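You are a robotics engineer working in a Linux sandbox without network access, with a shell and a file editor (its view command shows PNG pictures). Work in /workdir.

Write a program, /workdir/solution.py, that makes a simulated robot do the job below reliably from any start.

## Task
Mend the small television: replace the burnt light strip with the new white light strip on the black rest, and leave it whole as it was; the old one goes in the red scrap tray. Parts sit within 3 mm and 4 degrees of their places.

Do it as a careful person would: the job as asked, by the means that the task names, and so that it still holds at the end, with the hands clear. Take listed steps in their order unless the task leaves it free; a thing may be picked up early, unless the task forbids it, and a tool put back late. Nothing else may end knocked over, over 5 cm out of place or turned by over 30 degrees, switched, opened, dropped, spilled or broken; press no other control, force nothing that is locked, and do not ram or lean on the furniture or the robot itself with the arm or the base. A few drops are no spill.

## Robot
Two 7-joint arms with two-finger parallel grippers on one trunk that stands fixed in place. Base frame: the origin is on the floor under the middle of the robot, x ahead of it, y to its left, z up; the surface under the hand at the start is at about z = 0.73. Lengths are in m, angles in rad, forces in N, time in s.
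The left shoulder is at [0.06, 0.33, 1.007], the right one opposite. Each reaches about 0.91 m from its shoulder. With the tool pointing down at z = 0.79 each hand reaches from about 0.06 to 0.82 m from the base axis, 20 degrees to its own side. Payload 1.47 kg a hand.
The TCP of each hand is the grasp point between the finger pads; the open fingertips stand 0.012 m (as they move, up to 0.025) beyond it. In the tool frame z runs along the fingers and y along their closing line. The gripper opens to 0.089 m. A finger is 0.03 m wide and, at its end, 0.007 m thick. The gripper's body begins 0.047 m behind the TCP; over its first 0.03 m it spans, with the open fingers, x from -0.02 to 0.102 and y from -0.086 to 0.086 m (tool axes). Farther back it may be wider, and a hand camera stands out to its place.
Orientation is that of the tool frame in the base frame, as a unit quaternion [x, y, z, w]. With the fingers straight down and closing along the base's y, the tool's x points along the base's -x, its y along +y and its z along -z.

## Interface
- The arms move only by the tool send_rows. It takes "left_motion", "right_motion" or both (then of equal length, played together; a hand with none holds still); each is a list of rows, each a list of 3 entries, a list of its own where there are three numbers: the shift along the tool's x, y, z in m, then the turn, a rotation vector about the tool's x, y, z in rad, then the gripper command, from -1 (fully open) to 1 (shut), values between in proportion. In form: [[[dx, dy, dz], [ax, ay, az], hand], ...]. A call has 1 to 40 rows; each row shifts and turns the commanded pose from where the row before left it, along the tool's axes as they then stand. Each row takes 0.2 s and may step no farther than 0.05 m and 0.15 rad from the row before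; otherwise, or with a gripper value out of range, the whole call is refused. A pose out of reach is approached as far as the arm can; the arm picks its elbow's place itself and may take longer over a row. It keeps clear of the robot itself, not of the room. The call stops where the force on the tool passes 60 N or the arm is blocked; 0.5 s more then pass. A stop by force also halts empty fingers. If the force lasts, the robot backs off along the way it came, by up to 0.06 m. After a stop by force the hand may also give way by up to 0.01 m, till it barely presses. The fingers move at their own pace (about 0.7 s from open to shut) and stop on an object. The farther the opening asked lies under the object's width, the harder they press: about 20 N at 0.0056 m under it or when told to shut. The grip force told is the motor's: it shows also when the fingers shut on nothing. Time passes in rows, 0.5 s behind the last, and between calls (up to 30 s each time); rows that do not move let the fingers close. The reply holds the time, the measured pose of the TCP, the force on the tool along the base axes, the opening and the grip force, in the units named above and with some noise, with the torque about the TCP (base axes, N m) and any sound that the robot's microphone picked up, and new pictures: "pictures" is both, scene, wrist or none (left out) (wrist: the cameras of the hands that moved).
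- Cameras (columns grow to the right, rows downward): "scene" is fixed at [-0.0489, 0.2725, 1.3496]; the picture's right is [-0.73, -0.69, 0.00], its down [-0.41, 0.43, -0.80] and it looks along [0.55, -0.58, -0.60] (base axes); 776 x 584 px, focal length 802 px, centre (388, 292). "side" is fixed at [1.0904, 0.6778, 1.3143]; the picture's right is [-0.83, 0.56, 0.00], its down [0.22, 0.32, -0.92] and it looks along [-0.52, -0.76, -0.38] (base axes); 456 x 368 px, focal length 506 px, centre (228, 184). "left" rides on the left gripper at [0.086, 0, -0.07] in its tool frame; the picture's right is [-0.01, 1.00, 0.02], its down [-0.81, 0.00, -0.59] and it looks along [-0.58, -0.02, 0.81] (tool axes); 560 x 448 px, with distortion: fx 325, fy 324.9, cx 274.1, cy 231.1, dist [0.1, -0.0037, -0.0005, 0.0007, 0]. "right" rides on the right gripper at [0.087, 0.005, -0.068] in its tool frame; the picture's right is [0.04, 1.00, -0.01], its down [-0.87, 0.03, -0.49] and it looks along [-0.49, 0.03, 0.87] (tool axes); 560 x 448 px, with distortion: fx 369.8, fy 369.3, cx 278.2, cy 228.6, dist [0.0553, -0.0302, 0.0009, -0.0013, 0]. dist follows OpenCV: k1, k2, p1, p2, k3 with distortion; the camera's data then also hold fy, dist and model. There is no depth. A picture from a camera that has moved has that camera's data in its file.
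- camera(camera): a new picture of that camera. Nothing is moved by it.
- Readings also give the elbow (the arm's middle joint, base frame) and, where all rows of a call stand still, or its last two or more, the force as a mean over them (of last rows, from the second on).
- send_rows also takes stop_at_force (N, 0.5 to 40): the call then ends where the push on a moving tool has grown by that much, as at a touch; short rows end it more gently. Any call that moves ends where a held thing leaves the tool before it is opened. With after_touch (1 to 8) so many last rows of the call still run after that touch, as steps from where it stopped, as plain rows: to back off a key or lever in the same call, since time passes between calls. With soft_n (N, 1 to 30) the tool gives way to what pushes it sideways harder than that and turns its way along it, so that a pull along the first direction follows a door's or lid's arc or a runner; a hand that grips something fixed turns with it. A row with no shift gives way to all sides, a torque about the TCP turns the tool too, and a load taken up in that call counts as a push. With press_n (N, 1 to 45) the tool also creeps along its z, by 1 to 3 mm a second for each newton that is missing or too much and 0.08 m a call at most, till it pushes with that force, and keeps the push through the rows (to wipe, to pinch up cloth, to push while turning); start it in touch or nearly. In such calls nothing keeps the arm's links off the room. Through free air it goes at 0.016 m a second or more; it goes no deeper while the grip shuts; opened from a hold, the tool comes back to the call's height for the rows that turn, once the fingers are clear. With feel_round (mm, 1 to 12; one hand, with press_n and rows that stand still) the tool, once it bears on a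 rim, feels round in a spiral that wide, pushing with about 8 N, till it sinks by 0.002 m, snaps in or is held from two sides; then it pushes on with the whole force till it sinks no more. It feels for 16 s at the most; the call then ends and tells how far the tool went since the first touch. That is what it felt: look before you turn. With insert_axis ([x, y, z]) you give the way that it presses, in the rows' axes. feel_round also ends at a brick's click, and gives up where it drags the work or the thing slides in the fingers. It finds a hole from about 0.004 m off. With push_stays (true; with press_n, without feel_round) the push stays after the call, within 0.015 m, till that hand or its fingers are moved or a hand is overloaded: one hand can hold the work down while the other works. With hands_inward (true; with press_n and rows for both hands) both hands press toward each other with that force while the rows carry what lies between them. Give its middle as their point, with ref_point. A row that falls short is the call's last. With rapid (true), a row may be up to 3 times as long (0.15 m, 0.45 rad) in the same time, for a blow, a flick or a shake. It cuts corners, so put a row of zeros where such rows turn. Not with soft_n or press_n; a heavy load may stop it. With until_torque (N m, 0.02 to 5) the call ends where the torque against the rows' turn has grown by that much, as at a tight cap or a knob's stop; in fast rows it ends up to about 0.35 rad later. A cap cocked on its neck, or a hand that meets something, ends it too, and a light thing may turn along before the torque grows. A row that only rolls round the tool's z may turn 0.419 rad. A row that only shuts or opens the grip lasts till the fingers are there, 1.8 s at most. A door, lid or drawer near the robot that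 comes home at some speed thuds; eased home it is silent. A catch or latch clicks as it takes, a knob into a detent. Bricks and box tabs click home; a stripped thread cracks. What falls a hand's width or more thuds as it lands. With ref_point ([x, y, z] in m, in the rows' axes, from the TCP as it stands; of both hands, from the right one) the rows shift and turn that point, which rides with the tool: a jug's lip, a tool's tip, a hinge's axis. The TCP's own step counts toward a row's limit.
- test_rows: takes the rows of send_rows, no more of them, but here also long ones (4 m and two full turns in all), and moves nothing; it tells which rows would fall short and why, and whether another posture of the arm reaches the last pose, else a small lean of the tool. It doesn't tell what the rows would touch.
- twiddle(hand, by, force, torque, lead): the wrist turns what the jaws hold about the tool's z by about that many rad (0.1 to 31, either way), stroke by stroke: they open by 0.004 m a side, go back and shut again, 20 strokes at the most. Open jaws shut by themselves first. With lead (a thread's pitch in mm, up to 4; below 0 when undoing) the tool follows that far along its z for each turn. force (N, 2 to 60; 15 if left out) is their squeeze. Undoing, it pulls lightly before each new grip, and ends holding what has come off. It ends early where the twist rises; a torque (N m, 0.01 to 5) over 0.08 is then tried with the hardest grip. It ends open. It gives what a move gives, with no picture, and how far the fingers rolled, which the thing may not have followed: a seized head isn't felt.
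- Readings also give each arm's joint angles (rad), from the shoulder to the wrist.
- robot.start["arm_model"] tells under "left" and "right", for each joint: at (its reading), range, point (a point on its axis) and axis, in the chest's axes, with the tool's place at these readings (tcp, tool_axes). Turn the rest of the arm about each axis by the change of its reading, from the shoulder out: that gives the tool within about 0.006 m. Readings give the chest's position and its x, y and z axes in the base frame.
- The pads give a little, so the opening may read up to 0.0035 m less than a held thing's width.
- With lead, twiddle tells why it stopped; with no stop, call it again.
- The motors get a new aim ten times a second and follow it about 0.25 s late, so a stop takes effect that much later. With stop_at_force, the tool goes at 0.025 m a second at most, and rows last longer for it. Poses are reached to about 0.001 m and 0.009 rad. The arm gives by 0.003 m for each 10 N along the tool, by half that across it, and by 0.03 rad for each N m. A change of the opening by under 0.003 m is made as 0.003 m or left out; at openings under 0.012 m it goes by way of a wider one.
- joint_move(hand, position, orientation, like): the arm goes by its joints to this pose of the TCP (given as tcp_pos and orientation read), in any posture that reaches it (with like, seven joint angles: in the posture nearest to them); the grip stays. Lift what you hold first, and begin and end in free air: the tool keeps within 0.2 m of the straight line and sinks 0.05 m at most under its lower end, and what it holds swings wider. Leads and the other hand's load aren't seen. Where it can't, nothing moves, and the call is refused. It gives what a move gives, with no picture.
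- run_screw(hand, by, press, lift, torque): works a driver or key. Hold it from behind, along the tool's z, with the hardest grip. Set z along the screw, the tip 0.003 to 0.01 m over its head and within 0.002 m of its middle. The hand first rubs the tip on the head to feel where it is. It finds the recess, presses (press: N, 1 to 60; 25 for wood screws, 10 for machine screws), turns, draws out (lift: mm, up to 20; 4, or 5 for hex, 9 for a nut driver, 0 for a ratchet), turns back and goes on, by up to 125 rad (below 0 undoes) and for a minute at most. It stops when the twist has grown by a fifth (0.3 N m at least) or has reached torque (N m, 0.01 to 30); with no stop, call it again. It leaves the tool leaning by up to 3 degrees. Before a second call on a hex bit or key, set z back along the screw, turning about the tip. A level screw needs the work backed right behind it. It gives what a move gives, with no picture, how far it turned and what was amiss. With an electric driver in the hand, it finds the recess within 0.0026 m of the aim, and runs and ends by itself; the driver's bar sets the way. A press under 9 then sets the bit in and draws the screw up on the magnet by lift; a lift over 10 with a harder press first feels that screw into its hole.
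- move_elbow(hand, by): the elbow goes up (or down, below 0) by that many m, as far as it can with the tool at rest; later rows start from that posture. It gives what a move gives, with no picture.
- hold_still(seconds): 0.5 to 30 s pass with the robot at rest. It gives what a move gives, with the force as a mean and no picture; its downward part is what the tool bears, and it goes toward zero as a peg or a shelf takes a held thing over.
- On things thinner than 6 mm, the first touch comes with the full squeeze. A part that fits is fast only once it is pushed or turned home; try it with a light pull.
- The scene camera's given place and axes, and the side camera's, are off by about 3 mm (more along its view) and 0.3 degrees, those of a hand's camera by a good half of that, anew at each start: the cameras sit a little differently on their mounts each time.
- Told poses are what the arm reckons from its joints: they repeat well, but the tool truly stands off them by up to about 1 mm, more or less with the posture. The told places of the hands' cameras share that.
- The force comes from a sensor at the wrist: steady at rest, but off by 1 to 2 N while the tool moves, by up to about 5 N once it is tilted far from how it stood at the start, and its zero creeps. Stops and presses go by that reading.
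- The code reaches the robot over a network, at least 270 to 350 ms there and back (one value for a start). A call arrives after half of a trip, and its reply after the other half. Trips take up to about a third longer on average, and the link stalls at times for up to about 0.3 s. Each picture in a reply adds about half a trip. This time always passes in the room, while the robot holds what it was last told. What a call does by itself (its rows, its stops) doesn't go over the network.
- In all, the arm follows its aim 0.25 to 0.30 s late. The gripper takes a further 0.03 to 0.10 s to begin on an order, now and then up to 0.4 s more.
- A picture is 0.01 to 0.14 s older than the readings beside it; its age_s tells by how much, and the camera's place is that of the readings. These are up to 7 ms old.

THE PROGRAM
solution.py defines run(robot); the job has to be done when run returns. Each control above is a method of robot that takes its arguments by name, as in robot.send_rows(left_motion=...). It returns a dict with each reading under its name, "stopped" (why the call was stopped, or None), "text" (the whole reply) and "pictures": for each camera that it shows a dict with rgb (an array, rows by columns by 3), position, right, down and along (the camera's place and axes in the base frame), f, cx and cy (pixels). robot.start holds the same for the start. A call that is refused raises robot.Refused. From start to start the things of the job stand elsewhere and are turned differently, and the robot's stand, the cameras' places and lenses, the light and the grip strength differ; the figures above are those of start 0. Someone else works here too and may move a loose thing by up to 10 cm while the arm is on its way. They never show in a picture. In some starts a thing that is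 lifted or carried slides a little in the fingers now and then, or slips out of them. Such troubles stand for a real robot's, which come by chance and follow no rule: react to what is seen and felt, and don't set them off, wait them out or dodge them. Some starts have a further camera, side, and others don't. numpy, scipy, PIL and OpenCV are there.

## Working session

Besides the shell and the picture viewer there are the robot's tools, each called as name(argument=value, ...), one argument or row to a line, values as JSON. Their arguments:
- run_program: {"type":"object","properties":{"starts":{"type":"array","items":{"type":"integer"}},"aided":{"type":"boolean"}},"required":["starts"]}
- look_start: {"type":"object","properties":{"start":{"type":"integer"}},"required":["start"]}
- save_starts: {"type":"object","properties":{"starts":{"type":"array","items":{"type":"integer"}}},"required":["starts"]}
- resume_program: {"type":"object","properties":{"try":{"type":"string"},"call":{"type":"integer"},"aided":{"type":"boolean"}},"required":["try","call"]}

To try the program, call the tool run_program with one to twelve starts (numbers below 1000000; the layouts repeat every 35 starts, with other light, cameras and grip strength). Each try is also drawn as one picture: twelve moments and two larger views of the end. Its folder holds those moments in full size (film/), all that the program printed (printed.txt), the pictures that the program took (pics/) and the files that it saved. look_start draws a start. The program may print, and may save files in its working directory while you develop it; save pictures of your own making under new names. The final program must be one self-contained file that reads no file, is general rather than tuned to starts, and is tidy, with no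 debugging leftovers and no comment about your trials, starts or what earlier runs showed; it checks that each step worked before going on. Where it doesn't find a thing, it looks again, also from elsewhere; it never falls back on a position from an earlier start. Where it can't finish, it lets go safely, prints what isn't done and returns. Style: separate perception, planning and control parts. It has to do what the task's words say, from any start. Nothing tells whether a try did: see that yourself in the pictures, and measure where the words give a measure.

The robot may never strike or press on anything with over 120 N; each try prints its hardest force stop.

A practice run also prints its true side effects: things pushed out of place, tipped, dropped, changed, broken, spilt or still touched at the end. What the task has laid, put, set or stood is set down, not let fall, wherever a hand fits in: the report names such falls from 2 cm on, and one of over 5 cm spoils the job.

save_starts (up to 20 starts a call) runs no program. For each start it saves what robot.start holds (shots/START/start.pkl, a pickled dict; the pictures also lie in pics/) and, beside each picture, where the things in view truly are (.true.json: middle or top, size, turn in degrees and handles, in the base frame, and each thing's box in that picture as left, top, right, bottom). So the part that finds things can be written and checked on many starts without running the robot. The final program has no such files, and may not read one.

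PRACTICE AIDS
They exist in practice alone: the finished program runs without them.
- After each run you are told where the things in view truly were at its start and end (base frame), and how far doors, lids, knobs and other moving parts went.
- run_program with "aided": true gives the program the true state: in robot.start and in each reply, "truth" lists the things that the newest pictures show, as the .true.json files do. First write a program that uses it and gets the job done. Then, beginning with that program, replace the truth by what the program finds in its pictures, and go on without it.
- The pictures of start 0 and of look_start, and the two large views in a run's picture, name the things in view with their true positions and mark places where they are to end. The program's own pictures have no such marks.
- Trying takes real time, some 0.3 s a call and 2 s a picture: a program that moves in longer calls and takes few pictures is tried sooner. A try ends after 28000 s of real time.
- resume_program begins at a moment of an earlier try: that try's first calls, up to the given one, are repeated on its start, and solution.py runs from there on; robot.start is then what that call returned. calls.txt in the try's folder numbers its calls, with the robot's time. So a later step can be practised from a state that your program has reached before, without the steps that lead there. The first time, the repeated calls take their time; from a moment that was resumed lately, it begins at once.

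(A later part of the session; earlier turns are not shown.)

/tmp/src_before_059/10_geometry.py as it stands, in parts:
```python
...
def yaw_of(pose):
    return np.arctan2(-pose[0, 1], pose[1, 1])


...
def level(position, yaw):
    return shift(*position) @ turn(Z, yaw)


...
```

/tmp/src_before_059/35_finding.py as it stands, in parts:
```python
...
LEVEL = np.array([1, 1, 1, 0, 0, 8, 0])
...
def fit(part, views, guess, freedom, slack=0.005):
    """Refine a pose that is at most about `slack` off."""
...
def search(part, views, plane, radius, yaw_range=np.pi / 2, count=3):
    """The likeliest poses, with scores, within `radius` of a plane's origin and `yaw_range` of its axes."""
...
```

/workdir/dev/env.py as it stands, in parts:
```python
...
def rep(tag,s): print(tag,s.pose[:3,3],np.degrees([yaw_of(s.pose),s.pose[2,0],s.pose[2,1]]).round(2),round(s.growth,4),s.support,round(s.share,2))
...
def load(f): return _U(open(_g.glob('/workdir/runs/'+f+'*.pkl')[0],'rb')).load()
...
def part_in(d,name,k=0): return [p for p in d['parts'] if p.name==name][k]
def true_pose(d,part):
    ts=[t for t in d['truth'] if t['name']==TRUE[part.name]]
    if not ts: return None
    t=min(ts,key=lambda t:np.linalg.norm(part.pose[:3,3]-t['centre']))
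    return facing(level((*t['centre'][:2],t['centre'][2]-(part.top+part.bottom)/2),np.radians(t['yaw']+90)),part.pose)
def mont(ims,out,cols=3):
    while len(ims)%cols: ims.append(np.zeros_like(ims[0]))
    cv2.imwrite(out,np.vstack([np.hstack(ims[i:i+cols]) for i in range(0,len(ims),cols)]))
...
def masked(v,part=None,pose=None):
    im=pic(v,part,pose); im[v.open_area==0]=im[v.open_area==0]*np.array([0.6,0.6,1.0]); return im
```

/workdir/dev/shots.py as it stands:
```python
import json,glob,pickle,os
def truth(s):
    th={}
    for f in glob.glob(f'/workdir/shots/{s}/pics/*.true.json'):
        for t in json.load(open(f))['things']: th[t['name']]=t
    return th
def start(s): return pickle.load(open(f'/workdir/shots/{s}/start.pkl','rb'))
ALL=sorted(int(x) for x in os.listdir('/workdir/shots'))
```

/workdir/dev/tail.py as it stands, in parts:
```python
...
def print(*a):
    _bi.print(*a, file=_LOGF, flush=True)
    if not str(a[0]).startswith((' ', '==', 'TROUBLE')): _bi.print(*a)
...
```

```bash
cd /workdir && cat dev/env.py && cat src/20_view.py
```

```text
import glob as _g,sys,pickle,time
for _f in sorted(_g.glob('/workdir/src/[1-9]*.py')): exec(compile(open(_f).read(),_f,'exec'))
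sys.path.insert(0,'/workdir/dev')
import shots
np.set_printoptions(suppress=True,precision=4,linewidth=170)
def tool_of(d,h): return pose_of(Rotation.from_quat(d[h+'_orientation']).as_matrix(),d[h+'_tcp_pos'])
_M={}
def mount(s,h):
    if (s,h) not in _M:
        d=shots.start(s); _M[s,h]=measure_mount_error([d['pictures'][h]],[tool_of(d,h)])[0]
    return _M[s,h]
def oldview(f,h='right',s=0):
    d=pickle.load(open('/workdir/runs/'+f+'.pkl','rb'))
    return View(d['pic'],tool_of(d['read'],h),d['read'][h+'_gripper_width'],mount(s,h))
def draw(v,part,pose,name,k=2):
    im=cv2.resize(v.rgb.astype(np.uint8)[:,:,::-1],None,fx=k,fy=k,interpolation=cv2.INTER_CUBIC)
    e=part.edges(apply(np.linalg.inv(pose),v.eye))
    for p in v.project(apply(pose,e.points)): cv2.circle(im,tuple(np.rint((p+0.5)*k-0.5).astype(int).tolist()),1,(0,0,255),-1)
    cv2.imwrite(name,im)
def rep(tag,s): print(tag,s.pose[:3,3],np.degrees([yaw_of(s.pose),s.pose[2,0],s.pose[2,1]]).round(2),round(s.growth,4),s.support,round(s.share,2))
class _U(pickle.Unpickler):
    def persistent_load(s,k): return None if k=='robot' else globals()[k]
def _setstate(s,d): s.__dict__.update(d); s.rgb=s.rgb.astype(np.float32)
View.__setstate__=_setstate
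def load(f): return _U(open(_g.glob('/workdir/runs/'+f+'*.pkl')[0],'rb')).load()
TRUE={'screen':'silver-framed screen','diffuser':'white diffuser panel','case':'small television case','burnt strip':'burnt light strip','new strip':'white light strip','post':'blue support post','scrap tray':'red scrap tray'}
def part_in(d,name,k=0): return [p for p in d['parts'] if p.name==name][k]
def true_pose(d,part):
    ts=[t for t in d['truth'] if t['name']==TRUE[part.name]]
    if not ts: return None
    t=min(ts,key=lambda t:np.linalg.norm(part.pose[:3,3]-t['centre']))
    return facing(level((*t['centre'][:2],t['centre'][2]-(part.top+part.bottom)/2),np.radians(t['yaw']+90)),part.pose)
def mont(ims,out,cols=3):
    while len(ims)%cols: ims.append(np.zeros_like(ims[0]))
    cv2.imwrite(out,np.vstack([np.hstack(ims[i:i+cols]) for i in range(0,len(ims),cols)]))
def pic(v,part=None,pose=None,k=1):
    im=cv2.resize(v.rgb.astype(np.uint8)[:,:,::-1],None,fx=k,fy=k,interpolation=cv2.INTER_CUBIC)
    if part is not None and pose is not None:
        e=part.edges(apply(np.linalg.inv(pose),v.eye))
        for p in v.project(apply(pose,e.points)): cv2.circle(im,tuple(np.rint((p+0.5)*k-0.5).astype(int).tolist()),1,(0,255,0),-1)
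    return im
def picview(f,s,h=None,opening=0.0149):
    import json
    p=json.load(open('/workdir/runs/'+f+'.json')); p['rgb']=cv2.imread('/workdir/runs/'+f+'.png')[:,:,::-1]
    if h is None: return View(p)
    d=shots.start(s); m=inverse(tool_of(d,h))@View(d['pictures'][h]).camera
    return View(p,View(p).camera@inverse(m),opening,mount(s,h))
def masked(v,part=None,pose=None):
    im=pic(v,part,pose); im[v.open_area==0]=im[v.open_area==0]*np.array([0.6,0.6,1.0]); return im

# =============================================================================
# Perception
# =============================================================================

class View:
    """One picture with its camera; a hand's picture also knows the tool's pose and opening."""

    def __init__(self, picture, tool=None, opening=None, mount_error=np.eye(4)):
        self.rgb = np.asarray(picture["rgb"], np.float32)
        self.tool, self.opening = tool, opening
        axes = np.column_stack([picture[key] for key in ("right", "down", "along")])
        self.camera = pose_of(Rotation.from_matrix(axes).as_matrix(), picture["position"])
        self.focal = np.array([picture["f"], picture.get("fy", picture["f"])], float)
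        self.centre = np.array([picture["cx"], picture["cy"]], float) - 0.5
        self.distortion = np.array(picture.get("dist", np.zeros(5)), float)
        self.open_area = np.zeros(self.rgb.shape[:2], np.uint8)
        self.open_area[4:-4, 4:-4] = 1
        self._channels = {}
        if tool is not None:
            self.camera = tool @ mount_error @ inverse(tool) @ self.camera
            self.hide_boxes(tool, hand_boxes(opening)[:6], 0.001)

    @property
    def eye(self):
        return self.camera[:3, 3]

    def project(self, points, camera=None):
        """Pixels of points; those well outside the field of view land far off the picture."""
        local = apply(inverse(self.camera if camera is None else camera), points)
        depth = np.maximum(local[..., 2], 1e-3)
        x, y = np.clip(local[..., 0] / depth, -5, 5), np.clip(local[..., 1] / depth, -5, 5)
        k1, k2, p1, p2, k3 = self.distortion
        r2 = np.minimum(x * x + y * y, 1.7)
        radial = 1 + r2 * (k1 + r2 * (k2 + r2 * k3))
        bent = np.stack([x * radial + 2 * p1 * x * y + p2 * (r2 + 2 * x * x),
                         y * radial + 2 * p2 * x * y + p1 * (r2 + 2 * y * y)], -1)
        return bent * self.focal + self.centre

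    def on_plane(self, pixel, height):
        """The point at this height that a pixel shows."""
        bent = ((np.asarray(pixel, float) - self.centre) / self.focal).reshape(1, 1, 2)
        straight = cv2.undistortPoints(bent, np.eye(3), self.distortion).ravel()
        ray = self.camera[:3, :3] @ np.append(straight, 1.0)
        return self.eye + ray * (height - self.eye[2]) / ray[2]

    def depths(self, points):
        return apply(inverse(self.camera), points)[:, 2]

    def hide(self, corners):
        """Leave out of all measurements what a convex body covers."""
        ahead = corners[self.depths(corners) > 0.005]
        if len(ahead):
            cv2.fillConvexPoly(self.open_area, cv2.convexHull(np.rint(self.project(ahead)).astype(np.int32)), 0)

    def hide_boxes(self, pose, boxes, margin):
        for box in boxes:
            self.hide(apply(pose, box_corners(*grown(box, margin))))

    def hide_balls(self, balls):
        for pixel, radius, depth in zip(self.project(balls[:, :3]), balls[:, 3], self.depths(balls[:, :3])):
            if depth > radius:
                cv2.circle(self.open_area, np.rint(pixel).astype(int).tolist(), int(self.focal[0] * radius / depth), 0, -1)

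    def frames(self, points, camera=None, border=12):
        """Whether all the points lie inside the picture."""
        pixels = self.project(points, camera)
        return bool(np.all((pixels > border) & (pixels < np.array(self.open_area.shape[::-1]) - border)))

    def shows(self, pixels):
        rows, columns = self.open_area.shape
        return self.open_area[np.clip(np.rint(pixels[..., 1]), 0, rows - 1).astype(int),
                              np.clip(np.rint(pixels[..., 0]), 0, columns - 1).astype(int)] > 0

    def channel(self, weights):
        """A mix of the logarithms of red, green and blue, so that the exposure drops out of its steps."""
        if weights not in self._channels:
            self._channels[weights] = np.log(self.rgb + 20) @ np.float32(weights)
        return self._channels[weights]


def sample(image, pixels):
    flat = pixels.reshape(len(pixels), -1, 2).astype(np.float32)
    values = cv2.remap(image, flat, None, cv2.INTER_LINEAR, borderMode=cv2.BORDER_REPLICATE)
    return values.reshape(pixels.shape[:-1] + image.shape[2:])


BRIGHTNESS, REDNESS, BLUENESS = (0.3, 0.4, 0.3), (1.0, -1.0, 0.0), (-1.0, 0.0, 1.0)
CRIMSON = (1.0, -2.0, 1.0)    # tells red from the brown of wood


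@dataclass
class Edges:
    """Points on a part's edges, with the edge's direction and the side on which the channel is higher."""
    points: np.ndarray
    tangents: np.ndarray
    uphill: np.ndarray

    def __add__(self, other):
        return Edges(*(np.vstack(pair) for pair in zip(vars(self).values(), vars(other).values())))

    def __getitem__(self, chosen):
        return Edges(self.points[chosen], self.tangents[chosen], self.uphill[chosen])

    def moved(self, pose):
        return Edges(apply(pose, self.points), self.tangents @ pose[:3, :3].T, self.uphill @ pose[:3, :3].T)


NO_EDGES = Edges(*np.zeros((3, 0, 3)))


def circle(middle, radius, count=10):
    """A level circle round a dark spot."""
    angles = np.arange(count) * 2 * np.pi / count
    outward = np.column_stack([np.cos(angles), np.sin(angles), np.zeros(count)])
    return Edges(middle + radius * outward, np.cross(Z, outward), outward)


def line(start, end, uphill, spacing):
    start, end = np.array(start, float), np.array(end, float)
    count = max(2, round(np.linalg.norm(end - start) / spacing))
    points = np.linspace(start, end, count + 2)[1:-1]
    return Edges(points, np.tile(unit(end - start), (count, 1)), np.tile(uphill, (count, 1)).astype(float))


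@dataclass
class Matches:
    """Where one view shows a model's edge points, and which of them it could have shown."""
    view: View
    edges: Edges
    pixels: np.ndarray
    normals: np.ndarray
    expected: Edges


def match_edges(view, edges, pose, weights, reach, least_step=0.02):
    """Look across each edge, `reach` pixels to either side, for a step of the right sign."""
    placed = edges.moved(pose)
    pixels = view.project(placed.points)
    along = unit(view.project(placed.points + 1e-3 * placed.tangents) - pixels)
    normals = along[:, ::-1] * (1, -1)
    normals *= np.sign(np.sum(normals * (view.project(placed.points + 1e-3 * placed.uphill) - pixels), 1))[:, None]
    seen = view.shows(pixels) & view.shows(pixels + reach * normals) & view.shows(pixels - reach * normals)
    edges, pixels, along, normals = edges[seen], pixels[seen], along[seen], normals[seen]
    if not seen.any():
        return Matches(view, edges, pixels, normals, edges)
    offsets = np.arange(-reach - 1.5, reach + 1.6, 0.5)
    grid = (pixels[:, None, None] + offsets[None, :, None, None] * normals[:, None, None]
            + np.arange(-2, 3)[None, None, :, None] * along[:, None, None])
    colours = sample(view.rgb, grid).mean(2)
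    ahead, behind, offsets = colours[:, 4:], colours[:, :-4], offsets[2:-2]
    steps = np.log((ahead + 20) / (behind + 20)) @ weights
    is_peak = (steps[:, 1:-1] >= steps[:, :-2]) & (steps[:, 1:-1] >= steps[:, 2:])
    merit = np.sqrt(np.maximum(steps[:, 1:-1], 0)) * is_peak * np.exp(-0.5 * (offsets[1:-1] / reach) ** 2)
    index, best = np.arange(len(pixels)), merit.argmax(1) + 1
    # The step's middle is taken in plain intensities: logarithms would draw it to the dark side.
    mix = weights / (ahead[index, best] + behind[index, best] + 40)
    slopes = np.einsum("nkc,nc->nk", ahead - behind, mix) * (np.abs(offsets - offsets[best, None]) <= 1.5)
    slopes = np.maximum(slopes - 0.5 * slopes.max(1, keepdims=True), 1e-9)
    found = pixels + normals * (slopes @ offsets / slopes.sum(1))[:, None]
    good = (merit.max(1) > 0) & (steps[index, best] > least_step)
    return Matches(view, edges[good], found[good], normals[good], edges)


def robust_solve(residuals, freedom, prior, tolerance):
    """Gauss-Newton on pixel residuals, with each unknown held near `prior` by its `freedom`."""
    values = np.zeros(len(freedom))
    start = residuals(values)
    jacobian = np.column_stack([(residuals(1e-5 * axis) - start) / 1e-5 for axis in np.eye(len(freedom))])
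    stiffness = 1 / np.maximum(freedom, 1e-7) ** 2
    errors = start
    for width in tolerance * np.array([3, 2, 1.5, 1, 1, 1]):
        weighted = jacobian.T / (1 + (errors / width) ** 2) ** 2
        values = np.linalg.solve(weighted @ jacobian + np.diag(stiffness), stiffness * prior - weighted @ start)
        errors = start + jacobian @ values
    return values, errors


def nudge(values):
    """A small shift, turn and growth as one matrix."""
    return shift(*values[:3]) @ turn(values[3:6]) @ np.diag([1 + values[6]] * 3 + [1])


def pixel_errors(matches, pose):
    return np.concatenate([np.sum((m.view.project(apply(pose, m.edges.points)) - m.pixels) * m.normals, 1)
                           for m in matches])


def finger_outline():
    """The outline of the open fingertips as the hand's own camera sees it, in the tool frame."""
    pad, tip, back, front = FULL_OPENING / 2, 0.0106, -0.0152, 0.0144
    edges = NO_EDGES
    for side in (1, -1):
        inner, outer = side * pad, side * (pad + 0.0071)
        edges += line((-0.011, inner, tip), (0.011, inner, tip), -side * Y, 0.0015)
        edges += line((back, inner, tip - 0.005), (back, inner, tip - 0.022), -side * Y, 0.0015)
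        edges += line((front, inner + side * 0.002, tip), (front, outer - side * 0.0006, tip), Z, 0.0007)
        edges += line((0.015, outer, tip - 0.004), (0.015, outer, tip - 0.014), side * Y, 0.0015)
    return edges


def measure_mount_error(pictures, tools):
    """How a hand's camera sits off its told place, from where it sees its own open fingers."""
    views = [View(picture) for picture in pictures]
    for view, tool in zip(views, tools):
        view.camera = inverse(tool) @ view.camera
    best, best_share = np.eye(4), 0.0
    for depth in (0.0, -0.005, 0.005):
        pose = shift(-0.6 * depth, 0, 0.8 * depth)
        for reach in (14, 8, 4, 2):
            matches = [match_edges(view, finger_outline(), pose, BRIGHTNESS, reach, 0.1) for view in views]
            step, errors = robust_solve(lambda values: pixel_errors(matches, pose @ shift(*values)),
                                        np.full(3, 0.01), np.zeros(3), reach / 3)
            pose = pose @ shift(*step)
        share = np.sum(np.abs(errors) < 0.7) / max(1, sum(len(m.expected.points) for m in matches))
        if share > best_share:
            best, best_share = inverse(pose), share
    return best, best_share


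class TopView:
    """A level grid on which pictures are laid out as if seen from straight above."""

    def __init__(self, middle, radius, cell):
        self.cell = cell
        self.xs, self.ys = (middle[i] + np.arange(-radius, radius, cell) for i in (0, 1))

    def pixels(self, view, plane):
        """Pixels of the grid's points; `plane` is the pose of the grid."""
        xs, ys = np.meshgrid(self.xs, self.ys, indexing="ij")
        return view.project(apply(plane, np.stack([xs, ys, np.zeros_like(xs)], -1)))

    def inset(self, area):
        """How far inside an area each cell lies."""
        return cv2.distanceTransform(np.uint8(area), cv2.DIST_L2, 3) * self.cell

    def cells(self, points):
        index = np.rint((np.asarray(points)[..., :2] - (self.xs[0], self.ys[0])) / self.cell).astype(int)
        index = np.clip(index, 0, (len(self.xs) - 1, len(self.ys) - 1))
        return index[..., 0], index[..., 1]
```

```bash
cd /workdir && cat src/35_finding.py
```

```text
# --- Finding a part: a coarse search over a plane, then a fit of its edges in the pictures. ---

# What a fit may change: shifts along and turns about the part's axes, and its size.
LEVEL_AT_HEIGHT = np.array([1, 1, 0, 0, 0, 8, 0])
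LEVEL = np.array([1, 1, 1, 0, 0, 8, 0])
ANY_PLACE = np.array([1, 1, 1, 0, 0, 0, 0])
ANY_POSE = np.array([1, 1, 1, 8, 8, 8, 0])
ANY_SIZE = np.array([0, 0, 0, 0, 0, 0, 8])


@dataclass
class Sighting:
    pose: np.ndarray
    growth: float    # size relative to the model
    support: int     # edge points that the pictures confirm
    share: float     # ... as a share of those in view, along or across the part, whichever is less
    whole: bool      # whether edges both along and across the part were in view


def fit(part, views, guess, freedom, slack=0.005):
    """Refine a pose that is at most about `slack` off."""
    pose, total = guess, np.zeros(7)
    for fraction in (1, 0.7, 0.45, 0.25, 0.1, 0):
        matches, reaches = [], []
        for view in views:
            pixels_per_metre = view.focal[0] / np.linalg.norm(view.eye - pose[:3, 3])
            reaches.append(np.clip(round(fraction * slack * pixels_per_metre), 3, 30))
            edges = part.edges(apply(np.linalg.inv(pose), view.eye))
            matches.append(match_edges(view, edges, pose, part.channel, reaches[-1]))
        if sum(len(m.pixels) for m in matches) < 10:
            return Sighting(guess, 1.0, 0, 0.0, False)
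        step, errors = robust_solve(lambda values: pixel_errors(matches, pose @ nudge(values)),
                                    freedom * slack / 2, -total, max(reaches) / 2.5)
        pose, total = pose @ nudge(step), total + step
    confirmed = sum((m.edges for m in matches), NO_EDGES)[np.abs(errors) < max(1.2, part.edge_tolerance * pixels_per_metre)]
    found, expected = (np.bincount(np.abs(edges.tangents[:, 1]) > 0.5, minlength=2)
                       for edges in (confirmed, sum((m.expected for m in matches), NO_EDGES)))
    growth, in_view = np.linalg.norm(pose[:3, 0]), expected >= 5
    return Sighting(pose_of(pose[:3, :3] / growth, pose[:3, 3]), growth, found.sum(),
                    np.min(found[in_view] / expected[in_view], initial=1.0), in_view.all())


def slope_field(part, views, grid, plane):
    """Directions in which the part's channel rises on a plane, as complex numbers of at most unit size."""
    field, count = 0j, 0.0
    for view in views:
        pixels = grid.pixels(view, plane)
        image = cv2.GaussianBlur(sample(view.channel(part.search_channel()), pixels), (0, 0), 0.9)
        seen = cv2.erode(view.shows(pixels).astype(np.uint8), np.ones((5, 5)))
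        along_x, along_y = np.gradient(image)
        slope = along_x + 1j * along_y
        field, count = field + seen * slope / (np.abs(slope) + 0.04), count + seen
    return (field / np.sqrt(np.maximum(count, 1))).astype(np.complex64)


def search(part, views, plane, radius, yaw_range=np.pi / 2, count=3):
    """The likeliest poses, with scores, within `radius` of a plane's origin and `yaw_range` of its axes."""
    grid = TopView((0, 0), radius + np.linalg.norm(part.half) + 0.005, part.search_cell)
    size = (fft.next_fast_len(len(grid.xs)),) * 2
    spectrum = fft.fft2(slope_field(part, views, grid, plane), size)
    near = np.hypot(grid.xs[:, None], grid.ys) <= radius
    edges, peaks = part.edges(), []
    for yaw in np.arange(-yaw_range, yaw_range, np.radians(1.5)):
        turned, pattern = edges.moved(turn(Z, yaw)), np.zeros(size, np.complex64)
        cells = np.rint(turned.points[:, :2] / grid.cell).astype(int)
        np.add.at(pattern, tuple(cells.T), turned.uphill[:, 0] + 1j * turned.uphill[:, 1])
        scores = fft.ifft2(spectrum * np.conj(fft.fft2(pattern))).real[:len(near), :len(near)] * near
        i, j = np.unravel_index(scores.argmax(), scores.shape)
        peaks.append((scores[i, j] / len(cells), plane @ level((grid.xs[i], grid.ys[j], 0), yaw)))
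    distinct = []
    for score, pose in sorted(peaks, key=lambda peak: -peak[0]):
        gaps = [difference(pose, other) for _, other in distinct]
        if len(distinct) < count and all(distance > 0.008 or angle > 0.1 for distance, angle in gaps):
            distinct.append((score, pose))
    return distinct


def best_sighting(part, views, guesses, freedom, slack=0.005, leniency=0.0, partly=False):
    """The best supported fit that looks like the part, or None. With `partly`, its ends may be out of view."""
    def merit(sighting):
        return sighting.support * sighting.share * (sighting.whole or partly)

    sightings = [fit(part, views, guess, freedom, slack) for guess in guesses]
    if sightings and max(sightings, key=merit).share < 0.95:    # a fit may have caught on a neighbouring edge
        guess = guesses[np.argmax([merit(sighting) for sighting in sightings])]
        sightings += [fit(part, views, guess @ shift(*0.7 * slack * way), freedom, 0.55 * slack) for way in (0 * X, X, -X, Y, -Y)]
    return max((s for s in sightings if merit(s) and s.share >= part.least_share - leniency and s.support >= part.least_support
                and part.plausible(views, s.pose)), key=merit, default=None)


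def hunt(part, views, guesses, freedom, leniency=0.0):
    """The best sighting from rough guesses: each fit is begun again from its result, and from nearer and farther."""
    for slack, allowance in ((0.008, 1.0), (0.008, 1.0), (0.006, leniency)):
        sighting = best_sighting(part, views, guesses, freedom, slack, allowance)
        if sighting is None:
            break
        sight = freedom[2] * unit(sighting.pose[:3, 3] - views[0].eye)
        guesses = [shift(*farther * sight) @ sighting.pose for farther in (0, 0.012, -0.012)]
    return sighting


def spot_screen(view, plane, radius):
    """The screen as it would be if it lay in `plane`, whatever its size; None if the view doesn't show it."""
    peaks = []
    for scale in (0.88, 0.92, 0.96, 1.0, 1.04, 1.08, 1.12):
        part = screen_part(scale)
        part.search_cell = 0.005
        peaks += [(score, pose, part) for score, pose in search(part, [view], plane, radius, count=1)]
    _, guess, part = max(peaks, key=lambda peak: peak[0])
    sighting = best_sighting(part, [view], [guess], LEVEL_AT_HEIGHT + ANY_SIZE, 0.008, leniency=0.15)
    if sighting:
        sighting.growth *= part.scale
    return sighting


def triangulate(views, points):
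    """Where two views' lines of sight through a point each meet, and how many times as far off as the first point that is."""
    first, second = (point - view.eye for point, view in zip(points, views))
    stretch = np.linalg.lstsq(np.column_stack([first, -second]), views[1].eye - views[0].eye, rcond=None)[0][0]
    return views[0].eye + stretch * first, stretch


def measure_screen(views, near):
    """The screen's pose and size, from where the lines of sight of two views to its middle meet."""
    sightings = [spot_screen(view, near, 0.15) for view in views]
    if not all(sightings):
        return None
    middle, stretch = triangulate(views, [s.pose[:3, 3] for s in sightings])
    scale = sightings[0].growth * stretch
    sighting = best_sighting(screen_part(scale), views, [pose_of(sightings[0].pose[:3, :3], middle)], LEVEL + ANY_SIZE)
    if sighting:
        sighting.growth *= scale
    return sighting


def blue_spots(view, case, height):
    """Where, at this height, the blue things inside the case would stand."""
    floor = apply(case.pose, box_corners(*grown(case.box()[:2], -0.006), (-case.depth, -0.008)))
    inside = np.zeros_like(view.open_area)
    cv2.fillConvexPoly(inside, cv2.convexHull(np.rint(view.project(floor)).astype(np.int32)), 1)
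    inside = (inside & view.open_area) > 0
    if not inside.any():
        return []
    blueness = cv2.blur(view.channel(BLUENESS), (3, 3))
    blue = inside & (blueness > np.median(blueness[inside]) + 0.2)
    _, _, stats, middles = cv2.connectedComponentsWithStats(blue.astype(np.uint8))
    return [view.on_plane(middle, height) for middle, stat in zip(middles[1:], stats[1:]) if stat[-1] > 80]


def measure_post(post, views, spots):
    """The pose of a post that may have toppled, from where each of two views shows its middle. It leans toward its own x."""
    middle, _ = triangulate(views, spots)
    attitudes = [(yaw_of(post.pose), 0.0), *itertools.product(YAWS, np.radians([30, 50, 70, 90]))]
    poses = [level(middle, yaw) @ turn(Y, tilt) @ shift(*-post.middle) for yaw, tilt in attitudes]
    return max(poses, key=lambda pose: 0.1 * (tilt_of(pose) < 0.1) + sum(
        fit(post, [view], pose, ANY_PLACE, 0.003).share for view in views))


class Bench:
    """What is known of the work place: the table's height, the bare parts of its mat, and the parts."""

    def __init__(self, screen_pose, scale):
        self.screen, self.diffuser, self.case = screen_part(scale), diffuser_part(scale), Case(scale)
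        self.old_strip, self.new_strip, self.tray = Strip(scale, True), Strip(scale, False), Tray(scale)
        self.posts = {(side, end): Post(scale) for side in (-1, 1) for end in (-1, 1)}
        self.screen.pose = screen_pose
        self.case.pose = raised(screen_pose, -self.screen.seat_height)
        self.in_set = [self.case, self.screen]    # the parts that move when the case moves
        self.table = self.case.pose[2, 3] + self.case.bottom
        self.grid = TopView(screen_pose[:2, 3], 0.7, 0.005)
        self.bare_mat = self.bare = None

    def placed_parts(self):
        parts = (self.screen, self.diffuser, self.case, self.case.strip, self.old_strip, self.new_strip, self.tray,
                 *self.posts.values())
        return [part for part in parts if part.pose is not None]

    def note(self, part, pose):
        """Record where a part was seen. The case, or a panel on it, also tells where the rest of the set is."""
        if part in self.in_set and isinstance(part, Hollow):
            change = self.on_table(part, pose) @ inverse(self.on_table(part, part.pose))
            change = raised(change, pose[2, 3] - part.pose[2, 3] if part is self.case else 0.0)
            for other in self.in_set:
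                other.pose = change @ other.pose
        part.pose = pose

    def put_in_set(self, part, place):
        part.pose = self.case.pose @ place
        if part not in self.in_set:
            self.in_set.append(part)

    def take_from_set(self, part):
        if part in self.in_set:
            self.in_set.remove(part)

    def on_table(self, part, pose):
        return level((*pose[:2, 3], self.table - part.bottom), yaw_of(pose))

    def fallen(self, part, pose):
        """Where a part that has left the fingers at this pose is likely to lie."""
        if part in self.in_set:
            return part.pose
        floors = [self.table]
        for other in (self.case, self.screen, self.diffuser, self.tray):
            if other is not part and other.pose is not None and other.covers(pose[:3, 3]):
                floors.append(other.pose[2, 3] - (0.0 if isinstance(part, Panel) else other.depth))
        return level((*pose[:2, 3], min(pose[2, 3], max(floors) - part.bottom)), yaw_of(pose))

    def guesses(self, part, views, near, radius):
        """Rough poses of what looks like the part, within a radius and at the heights where it may lie."""
        if isinstance(part, Post):
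            floor = self.case.pose[2, 3] - self.case.depth
            others = [post.pose[:2, 3] for post in self.posts.values() if post is not part]
            spots = [spot for spot in blue_spots(views[0], self.case, floor + part.middle[2]) if cdist([spot[:2]], others).min() > 0.01]
            return [level(spot - part.middle, yaw_of(near)) for spot in spots if np.linalg.norm(spot - near[:3, 3]) < radius]
        peaks = [peak for plane in self.planes(part, near, radius) for peak in search(part, views, plane, radius)]
        return [pose for _, pose in sorted(peaks, key=lambda peak: -peak[0])
                if not (part is self.new_strip and self.case.holds_strip_at(pose))][:12]

    def planes(self, part, near, radius):
        """A loose part may lie on the table, on other parts or propped up on them; a wide search takes coarser steps."""
        heights, tilts = [near[2, 3]], [0 * X]
        if isinstance(part, (Panel, Strip)):
            levels = self.table - part.bottom + np.arange(0.003, 0.06, 0.013 if radius < 0.15 else 0.026)
            heights += [height for height in levels if abs(height - near[2, 3]) > 0.006]
            if 0.05 < radius < 0.15:
                tilts += [0.18 * X, -0.18 * X] + [0.25 * Y, -0.25 * Y] * isinstance(part, Panel)
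        return [level((*near[:2, 3], height), yaw_of(near)) @ turn(tilt) for height in heights for tilt in tilts]

    def map_mat(self, views):
        """Mark where the views show the blue mat that lies round the set, and the bare wood just beside it."""
        places = np.stack(np.meshgrid(self.grid.xs, self.grid.ys, [0.0], indexing="ij"), -1)[:, :, 0]
        from_set = (np.abs(apply(inverse(self.case.pose), places)[..., :2]) - self.case.half).max(-1)
        labels = cv2.connectedComponents(self.same_colour(views, (from_set > 0.02) & (from_set < 0.2), blue=True))[1]
        self.bare_mat = np.isin(labels, labels[(from_set < 0.15) & (labels > 0)])
        from_mat = self.grid.inset(~self.bare_mat)
        wood = self.same_colour(views, (from_mat > 0.04) & (from_mat < 0.11), blue=False) & (from_mat < 0.07)
        self.bare = cv2.morphologyEx(wood | self.bare_mat, cv2.MORPH_CLOSE, np.ones((3, 3)))

    def same_colour(self, views, region, blue):
        """The cells that some view shows in the usual bluish, or else reddish, colour of a region."""
        alike = np.zeros(region.shape, np.uint8)
        for view in views:
            pixels = self.grid.pixels(view, shift(z=self.table))
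            colours = np.log(sample(cv2.blur(view.rgb, (3, 3)), pixels) + 6)
            hue, lightness, seen = colours[..., :0:-1] - colours[..., :1], colours.mean(-1), view.shows(pixels)
            samples = seen & region & (hue[..., 0] > 0.15 if blue else hue[..., 0] < -0.25)
            if samples.sum() > 200:
                usual = np.median(hue[samples], 0)
                seen &= lightness > np.median(lightness[samples]) - 0.55
                alike |= seen & (np.linalg.norm(hue - usual, axis=-1) < 0.05 + (0.3 if blue else 0.2) * abs(usual[0]))
        return cv2.morphologyEx(cv2.morphologyEx(alike, cv2.MORPH_CLOSE, np.ones((2, 2))), cv2.MORPH_OPEN, np.ones((5, 5)))
```

```bash
cd /workdir && cat > /tmp/a.py <<'E'
exec(open('/workdir/dev/env.py').read())
ims=[]
for n,nm in ((219,'diffuser'),(246,'diffuser'),(264,'case'),(266,'case'),(268,'case'),(270,'case')):
    d=load(f'065_start732/v{n}')
    p=part_in(d,nm); v=d['view']
    ims.append(masked(v,p,true_pose(d,p)))
mont(ims,'/tmp/m.png')
E
python /tmp/a.py
```

```text
(no output)
```

View /tmp/m.png

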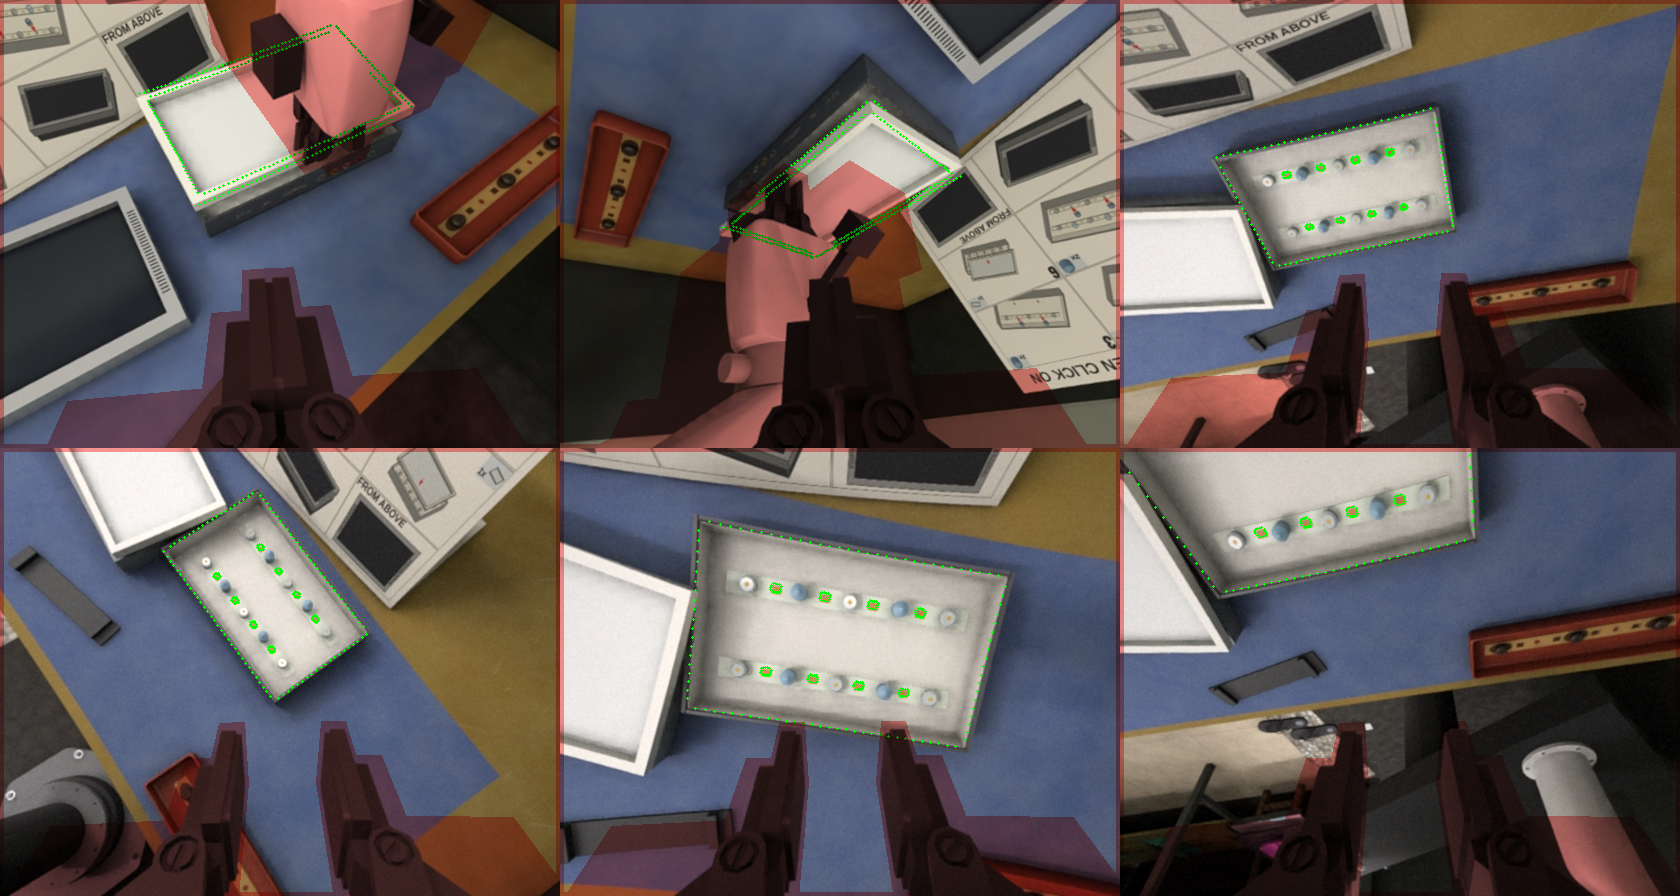

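```bash
cd /workdir && cat src/30_parts.py
```

```text
# --- What the parts look like. Sizes are nominal; one measured factor scales them all. ---

def rectangle(half, uphill_inward, spacing, middle=(0, 0, 0)):
    """The four sides of a level rectangle, each with its outward direction."""
    for across, along in ((X, Y), (Y, X)):
        for outward in (across, -across):
            mid, reach = middle + outward * np.append(half, 0), along * np.append(half, 0)
            yield line(mid - reach, mid + reach, -outward if uphill_inward else outward, spacing), outward


def wall_angle(edges, wall_normal, depth, eye):
    """Under what angle an eye sees the wall below each edge point; negative where it is hidden."""
    sight = eye - edges.points
    return depth * (sight @ wall_normal) / np.sum(sight ** 2, 1)


def typical(views, points, weights, quantile=0.5):
    """A channel's typical value over those points that the views show; NaN if they show none."""
    values = []
    for view in views:
        pixels = view.project(points)
        values.extend(sample(view.channel(weights), pixels)[view.shows(pixels)])
    return np.quantile(values, quantile) if values else np.nan


class Part:
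    """A part's long axis is its y; `pose` is where it was last known to be."""
    channel = BRIGHTNESS
    search_cell = 0.0025
    least_support, least_share = 40, 0.7
    edge_tolerance = 0.0003

    def __init__(self, name, scale, half, heights):
        self.name, self.scale, self.pose = name, scale, None
        self.half = scale * np.array(half)
        self.bottom, self.top = scale * np.array(heights)

    def edges(self, eye=None):
        """The edges to be seen from `eye`, which is given in the part's frame."""
        raise NotImplementedError

    def search_channel(self):
        return self.channel

    def plausible(self, views, pose):
        """Whether the colours at this pose are the part's."""
        return True

    def box(self):
        return (-self.half[0], self.half[0]), (-self.half[1], self.half[1]), (self.bottom, self.top)

    def blocks(self):
        """The boxes that a hand has to stay out of."""
        return [self.box()]

    def covers(self, points, margin=0.0):
        """Whether points lie within the part's outline, as seen from above."""
        return bool(np.all(np.abs(apply(inverse(self.pose), points)[..., :2]) < self.half + margin))

    def corners(self, pose=None, margin=0.0):
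        xs, ys, zs = self.box()
        return apply(self.pose if pose is None else pose, box_corners(*grown((xs, ys), margin), zs))


class Hollow(Part):
    """A floor with a rim round it; the origin is in the middle, level with the rim's top."""

    def __init__(self, name, scale, half, height, rim, depth):
        super().__init__(name, scale, half, (-height, 0.0))
        self.rim, self.depth = scale * rim, scale * depth

    def blocks(self):
        (xs, ys, zs), (x, y) = self.box(), self.half - self.rim
        return [(xs, ys, (zs[0], -self.depth)), ((xs[0], -x), ys, zs), ((x, xs[1]), ys, zs),
                (xs, (ys[0], -y), zs), (xs, (y, ys[1]), zs)]


class Panel(Hollow):
    """A sheet in a bright frame; when it is home, its top lies `seat_height` above the case's rim."""
    least_share = 0.75

    def __init__(self, name, scale, half, height, rim, depth, side_height, seat_height, dark):
        super().__init__(name, scale, half, height, rim, depth)
        self.side_height, self.seat_height, self.dark = scale * side_height, scale * seat_height, dark
        self.grip_width = self.rim

    def edges(self, eye=None):
        found = NO_EDGES
        for half, sign, depth in ((self.half, 1, self.side_height), (self.half - self.rim, -1, self.depth)):
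            for side, outward in rectangle(half, sign > 0, 0.005):
                if eye is not None:    # a wall seen as a sliver would blur the edge above it
                    angle = wall_angle(side, sign * outward, depth, eye)
                    side = side[(angle < 0.001) | (angle > 0.012)]
                found += side
        return found

    def plausible(self, views, pose):
        ring = sum((side for side, _ in rectangle(self.half - self.rim / 2, True, 0.02)), NO_EDGES).points
        rim = typical(views, apply(pose, ring), BRIGHTNESS)
        sheet = typical(views, apply(pose, np.vstack([0.3 * ring, 0.6 * ring])), BRIGHTNESS, 0.3)    # lamps mirror in glass
        return np.isnan(rim - sheet) or (rim - sheet > 0.35) == self.dark


def screen_part(scale):
    return Panel("screen", scale, (0.0837, 0.1327), height=0.029, rim=0.0137, depth=0.009,
                 side_height=0.029, seat_height=0.023, dark=True)


def diffuser_part(scale):
    return Panel("diffuser", scale, (0.080, 0.129), height=0.017, rim=0.009, depth=0.010,
                 side_height=0.012, seat_height=0.012, dark=False)


class Strip(Part):
    """A light strip; the origin is in the middle of the board's upper face."""
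    search_cell = 0.0015
    least_support = 22
    PADS = (-0.066, -0.022, 0.022, 0.066)
    LENSES = (-0.09, 0.0, 0.09)

    def __init__(self, scale, burnt):
        super().__init__("burnt strip" if burnt else "new strip", scale, (0.009, 0.110), (-0.002, 0.0077))
        self.burnt, self.grip_width = burnt, scale * 0.015
        self.outline_shows = not burnt    # the white board's does, until it is taken to where other things are white

    def search_channel(self):
        return self.channel if self.burnt or self.outline_shows else BLUENESS

    def blocks(self):
        (xs, ys, _), lens = self.box(), np.array([-0.5, 0.5]) * self.grip_width
        return [(xs, ys, (self.bottom, 0.0))] + [(lens, lens + y * self.scale, (0.0, self.top)) for y in self.LENSES]

    def pads(self):
        size, spots = self.scale * np.array([0.00355, 0.00448]), self.scale * np.array(self.PADS)
        return sum((side for y in spots for side, _ in rectangle(size, False, 0.0025, y * Y)), NO_EDGES)

    def edges(self, eye=None):
        found, lenses = self.pads(), self.scale * np.array(self.LENSES)
        if not self.burnt:
            found = sum((circle(y * Y + self.top * Z, 0.00195 * self.scale) for y in lenses), found)
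        elif eye is None:    # the soot round the lenses is good enough for a search
            found = sum((circle(y * Y, 0.0085 * self.scale) for y in lenses), found)
        if self.outline_shows:
            outline = sum((side for side, _ in rectangle(self.half, True, 0.004)), NO_EDGES)
            found += outline[np.abs(outline.points[:, 1:2] - lenses).min(1) > 0.012]
        return found

    def shade(self, views, pose, channel, xs=(-0.0065, 0.0065), ys=PADS, z=0.0):
        """A channel's value at these spots; by default that of the bare board."""
        return typical(views, apply(pose, self.scale * box_corners(xs, ys, (z,))), channel)

    def plausible(self, views, pose):
        shade = functools.partial(self.shade, views, pose)
        pads_are_copper = shade(REDNESS, (0,)) > shade(REDNESS) + 0.05
        if not self.burnt:
            return pads_are_copper
        spots = [shade(BRIGHTNESS, (-0.0025, 0.0025), (y,), 0.003 * (y in self.LENSES)) for y in self.PADS + self.LENSES]
        darker = shade(BRIGHTNESS, (0,), (-0.055, -0.034, 0.034, 0.055)) - np.array(spots)
        return not pads_are_copper and shade(BLUENESS) < -0.2 and np.sum(darker > 0.15) >= 3 + 2 * np.sum(darker <= 0.15)


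class Post(Part):
    """A support post, a cylinder with a pointed top; the origin is in the middle of its foot."""
    channel = BLUENESS
    least_support = 16

    def __init__(self, scale):
        super().__init__("post", scale, (0.007, 0.007), (0.0, 0.0184))
        self.grip_width, self.middle = scale * 0.014, scale * 0.007 * Z
        rings = ((0.007, 0.0), (0.007, 0.013), (0.001, 0.0184))
        self.skin = scale * np.vstack([circle(height * Z, radius, 36).points for radius, height in rings])

    def edges(self, eye=None):
        middle = self.skin.mean(0)
        sight, *across = np.linalg.svd([middle - eye])[2]
        rays = self.skin - eye
        flat = 1000 * (rays @ np.transpose(across)) / (rays @ sight)[:, None]
        corners = self.skin[cv2.convexHull(flat.astype(np.float32), returnPoints=False).ravel()]
        following = np.roll(corners, 1, 0)
        points = (corners + following) / 2
        return Edges(points, unit(following - corners), unit(middle - points))


class Case(Hollow):
    """The open case, with a seat for a strip on either side (-1, 1) and a pin at either end of each."""
    search_cell = 0.002
    least_support, least_share = 20, 0.65
    edge_tolerance = 0.0011    # the strips have play on their pins

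    def __init__(self, scale):
        super().__init__("case", scale, (0.080, 0.129), height=0.038, rim=0.004, depth=0.026)
        self.strip = Strip(scale, burnt=False)    # the sound one
        self.filled_seats = (-1, 1)
        self.pin_height = scale * 0.007    # above a seated strip

    def seat(self, side):
        return shift(side * 0.038 * self.scale, 0, -self.strip.bottom - self.depth)

    def pin(self, side, end):
        """Where a post's foot is when the post is home."""
        return self.seat(side) @ shift(y=end * 0.045 * self.scale)

    def lane(self, end):
        """Where a loose post can stand between the strips."""
        return shift(0, end * 0.08 * self.scale, -self.depth)

    def holds_strip_at(self, pose):
        """Whether a strip at this pose would lie along one of those that the case holds."""
        across = apply(inverse(self.pose) @ pose, (0.05 * Y, -0.05 * Y))[:, 0]
        return self.covers(pose[:3, 3]) and any(np.allclose(across, self.seat(side)[0, 3], atol=0.01)
                                                for side in self.filled_seats)

    def edges(self, eye=None):
        found = sum((self.strip.pads().moved(self.seat(side)) for side in self.filled_seats), NO_EDGES)
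        for (inner, outward), (outer, _) in zip(rectangle(self.half - self.rim, True, 0.008), rectangle(self.half, True, 0.008)):
            lining_shows = eye is None or wall_angle(inner, -outward, 1.0, eye)[0] > 0
            found += inner.moved(shift(z=-0.0022 * self.scale)) if lining_shows else outer
        return found

    def plausible(self, views, pose):
        return not self.filled_seats or any(self.strip.plausible(views, pose @ self.seat(side))
                                            for side in self.filled_seats)


class Tray(Hollow):
    channel = REDNESS
    least_support, least_share = 25, 0.6
    edge_tolerance = 0.0013    # its rim is round

    def __init__(self, scale):
        super().__init__("scrap tray", scale, (0.035, 0.130), height=0.022, rim=0.003, depth=0.018)

    def edges(self, eye=None):
        found = NO_EDGES
        for side, outward in rectangle(self.half, True, 0.006):
            if eye is not None:
                wall_shows = wall_angle(side, outward, 1.0, eye)[0] > 0
                side = side.moved(shift(z=self.bottom + 0.0015 if wall_shows else -0.0015))
            found += side
        return found

    def plausible(self, views, pose):
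        floor = box_corners((-0.02, 0.02), np.linspace(-0.1, 0.1, 6), (-self.depth / 2,))
        return all(typical(views, apply(pose, floor), channel) > 0.15 for channel in (REDNESS, CRIMSON))
```

```bash
cd /workdir && cat > /tmp/a.py <<'E'
exec(open('/workdir/dev/env.py').read())
for n in (264,266,268,292,337,339):
    d=load(f'065_start732/v{n}')
    p=part_in(d,'case'); v=d['view']; tp=true_pose(d,p)
    print(n,'true',tp[:3,3],np.degrees(yaw_of(tp)))
    for sc,pose in search(p,[v],level(tp[:3,3],yaw_of(tp)),0.08,count=6):
        print('   ',round(sc,3),(pose[:3,3]-tp[:3,3])*1000,round(np.degrees(yaw_of(pose)-yaw_of(tp)),1))
    rep('fit at true',fit(p,[v],tp,LEVEL,0.006))
E
python /tmp/a.py
```

```text
264 true [ 0.653  -0.401   0.7758] -32.0
    0.341 [ 0.162  -5.7683  0.    ] -0.0
    0.293 [-14.2522 -25.0616   0.    ] -1.5
    0.228 [-62.1647 -18.7061   0.    ] -90.0
    0.22 [12.0329  5.6808  0.    ] -4.5
    0.214 [-19.7711  49.1378   0.    ] 88.5
    0.202 [ 6.0975 -0.0437  0.    ] 6.0
fit at true [ 0.6522 -0.4017  0.7762] [-31.9  -0.    0. ] 1.0 212 0.99
266 true [ 0.653  -0.401   0.7758] -32.0
    0.41 [-0.6869  4.1956  0.    ] -0.0
    0.345 [-21.8837 -29.7263   0.    ] -1.5
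    0.284 [-3.2302 -3.6486  0.    ] -3.0
    0.226 [-7.8949  3.983   0.    ] 6.0
    0.209 [-3.6555 10.7674  0.    ] 60.0
    0.198 [ 12.4636 -65.339    0.    ] -85.5
fit at true [ 0.6518 -0.4022  0.7757] [-31.75  -0.    -0.  ] 1.0 212 0.98
268 true [ 0.653  -0.401   0.7758] -32.0
    0.351 [-13.1923 -23.3655   0.    ] -0.0
    0.295 [ 9.0643 12.2525  0.    ] -1.5
    0.206 [ 69.4875 -23.1457   0.    ] 4.5
    0.201 [34.2895 41.2989  0.    ] -7.5
    0.188 [-21.0436  54.6496   0.    ] 87.0
    0.188 [4.1887 8.2241 0.    ] 7.5
fit at true [ 0.652  -0.4011  0.7755] [-31.89  -0.     0.  ] 1.0 204 0.99
292 true [ 0.653  -0.401   0.7758] -32.0
    0.355 [-13.1923 -23.3655   0.    ] -0.0
    0.305 [ 9.0643 12.2525  0.    ] -1.5
    0.212 [ 69.4875 -23.1457   0.    ] 4.5
    0.204 [33.2297 39.6028  0.    ] -7.5
    0.196 [71.6054 -0.8855  0.    ] -87.0
    0.192 [-21.0436  54.6496   0.    ] 87.0
fit at true [ 0.652  -0.4013  0.7757] [-31.89  -0.     0.  ] 1.0 204 0.99
337 true [ 0.653  -0.401   0.7758] -32.0
    0.323 [-12.5561 -26.1214   0.    ] -0.0
    0.239 [-63.2245 -20.4022   0.    ] -90.0
    0.211 [-2.1704 -1.9525  0.    ] 3.0
    0.209 [-62.1647 -18.7061   0.    ] 88.5
    0.205 [13.729  4.621  0.   ] -4.5
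    0.199 [ 34.2966 -34.173    0.    ] -60.0
fit at true [ 0.6525 -0.4018  0.776 ] [-31.88  -0.     0.  ] 1.0 212 0.99
339 true [ 0.653  -0.401   0.7758] -32.0
    0.329 [-12.5561 -26.1214   0.    ] -0.0
    0.247 [-63.2245 -20.4022   0.    ] -90.0
    0.225 [-1.5341 -4.7084  0.    ] 3.0
    0.218 [13.0927  7.3769  0.    ] -4.5
    0.215 [-62.1647 -18.7061   0.    ] 88.5
    0.203 [ 48.9252 -40.9556   0.    ] 87.0
fit at true [ 0.6527 -0.4014  0.7758] [-31.9  -0.    0. ] 1.0 207 0.99
```

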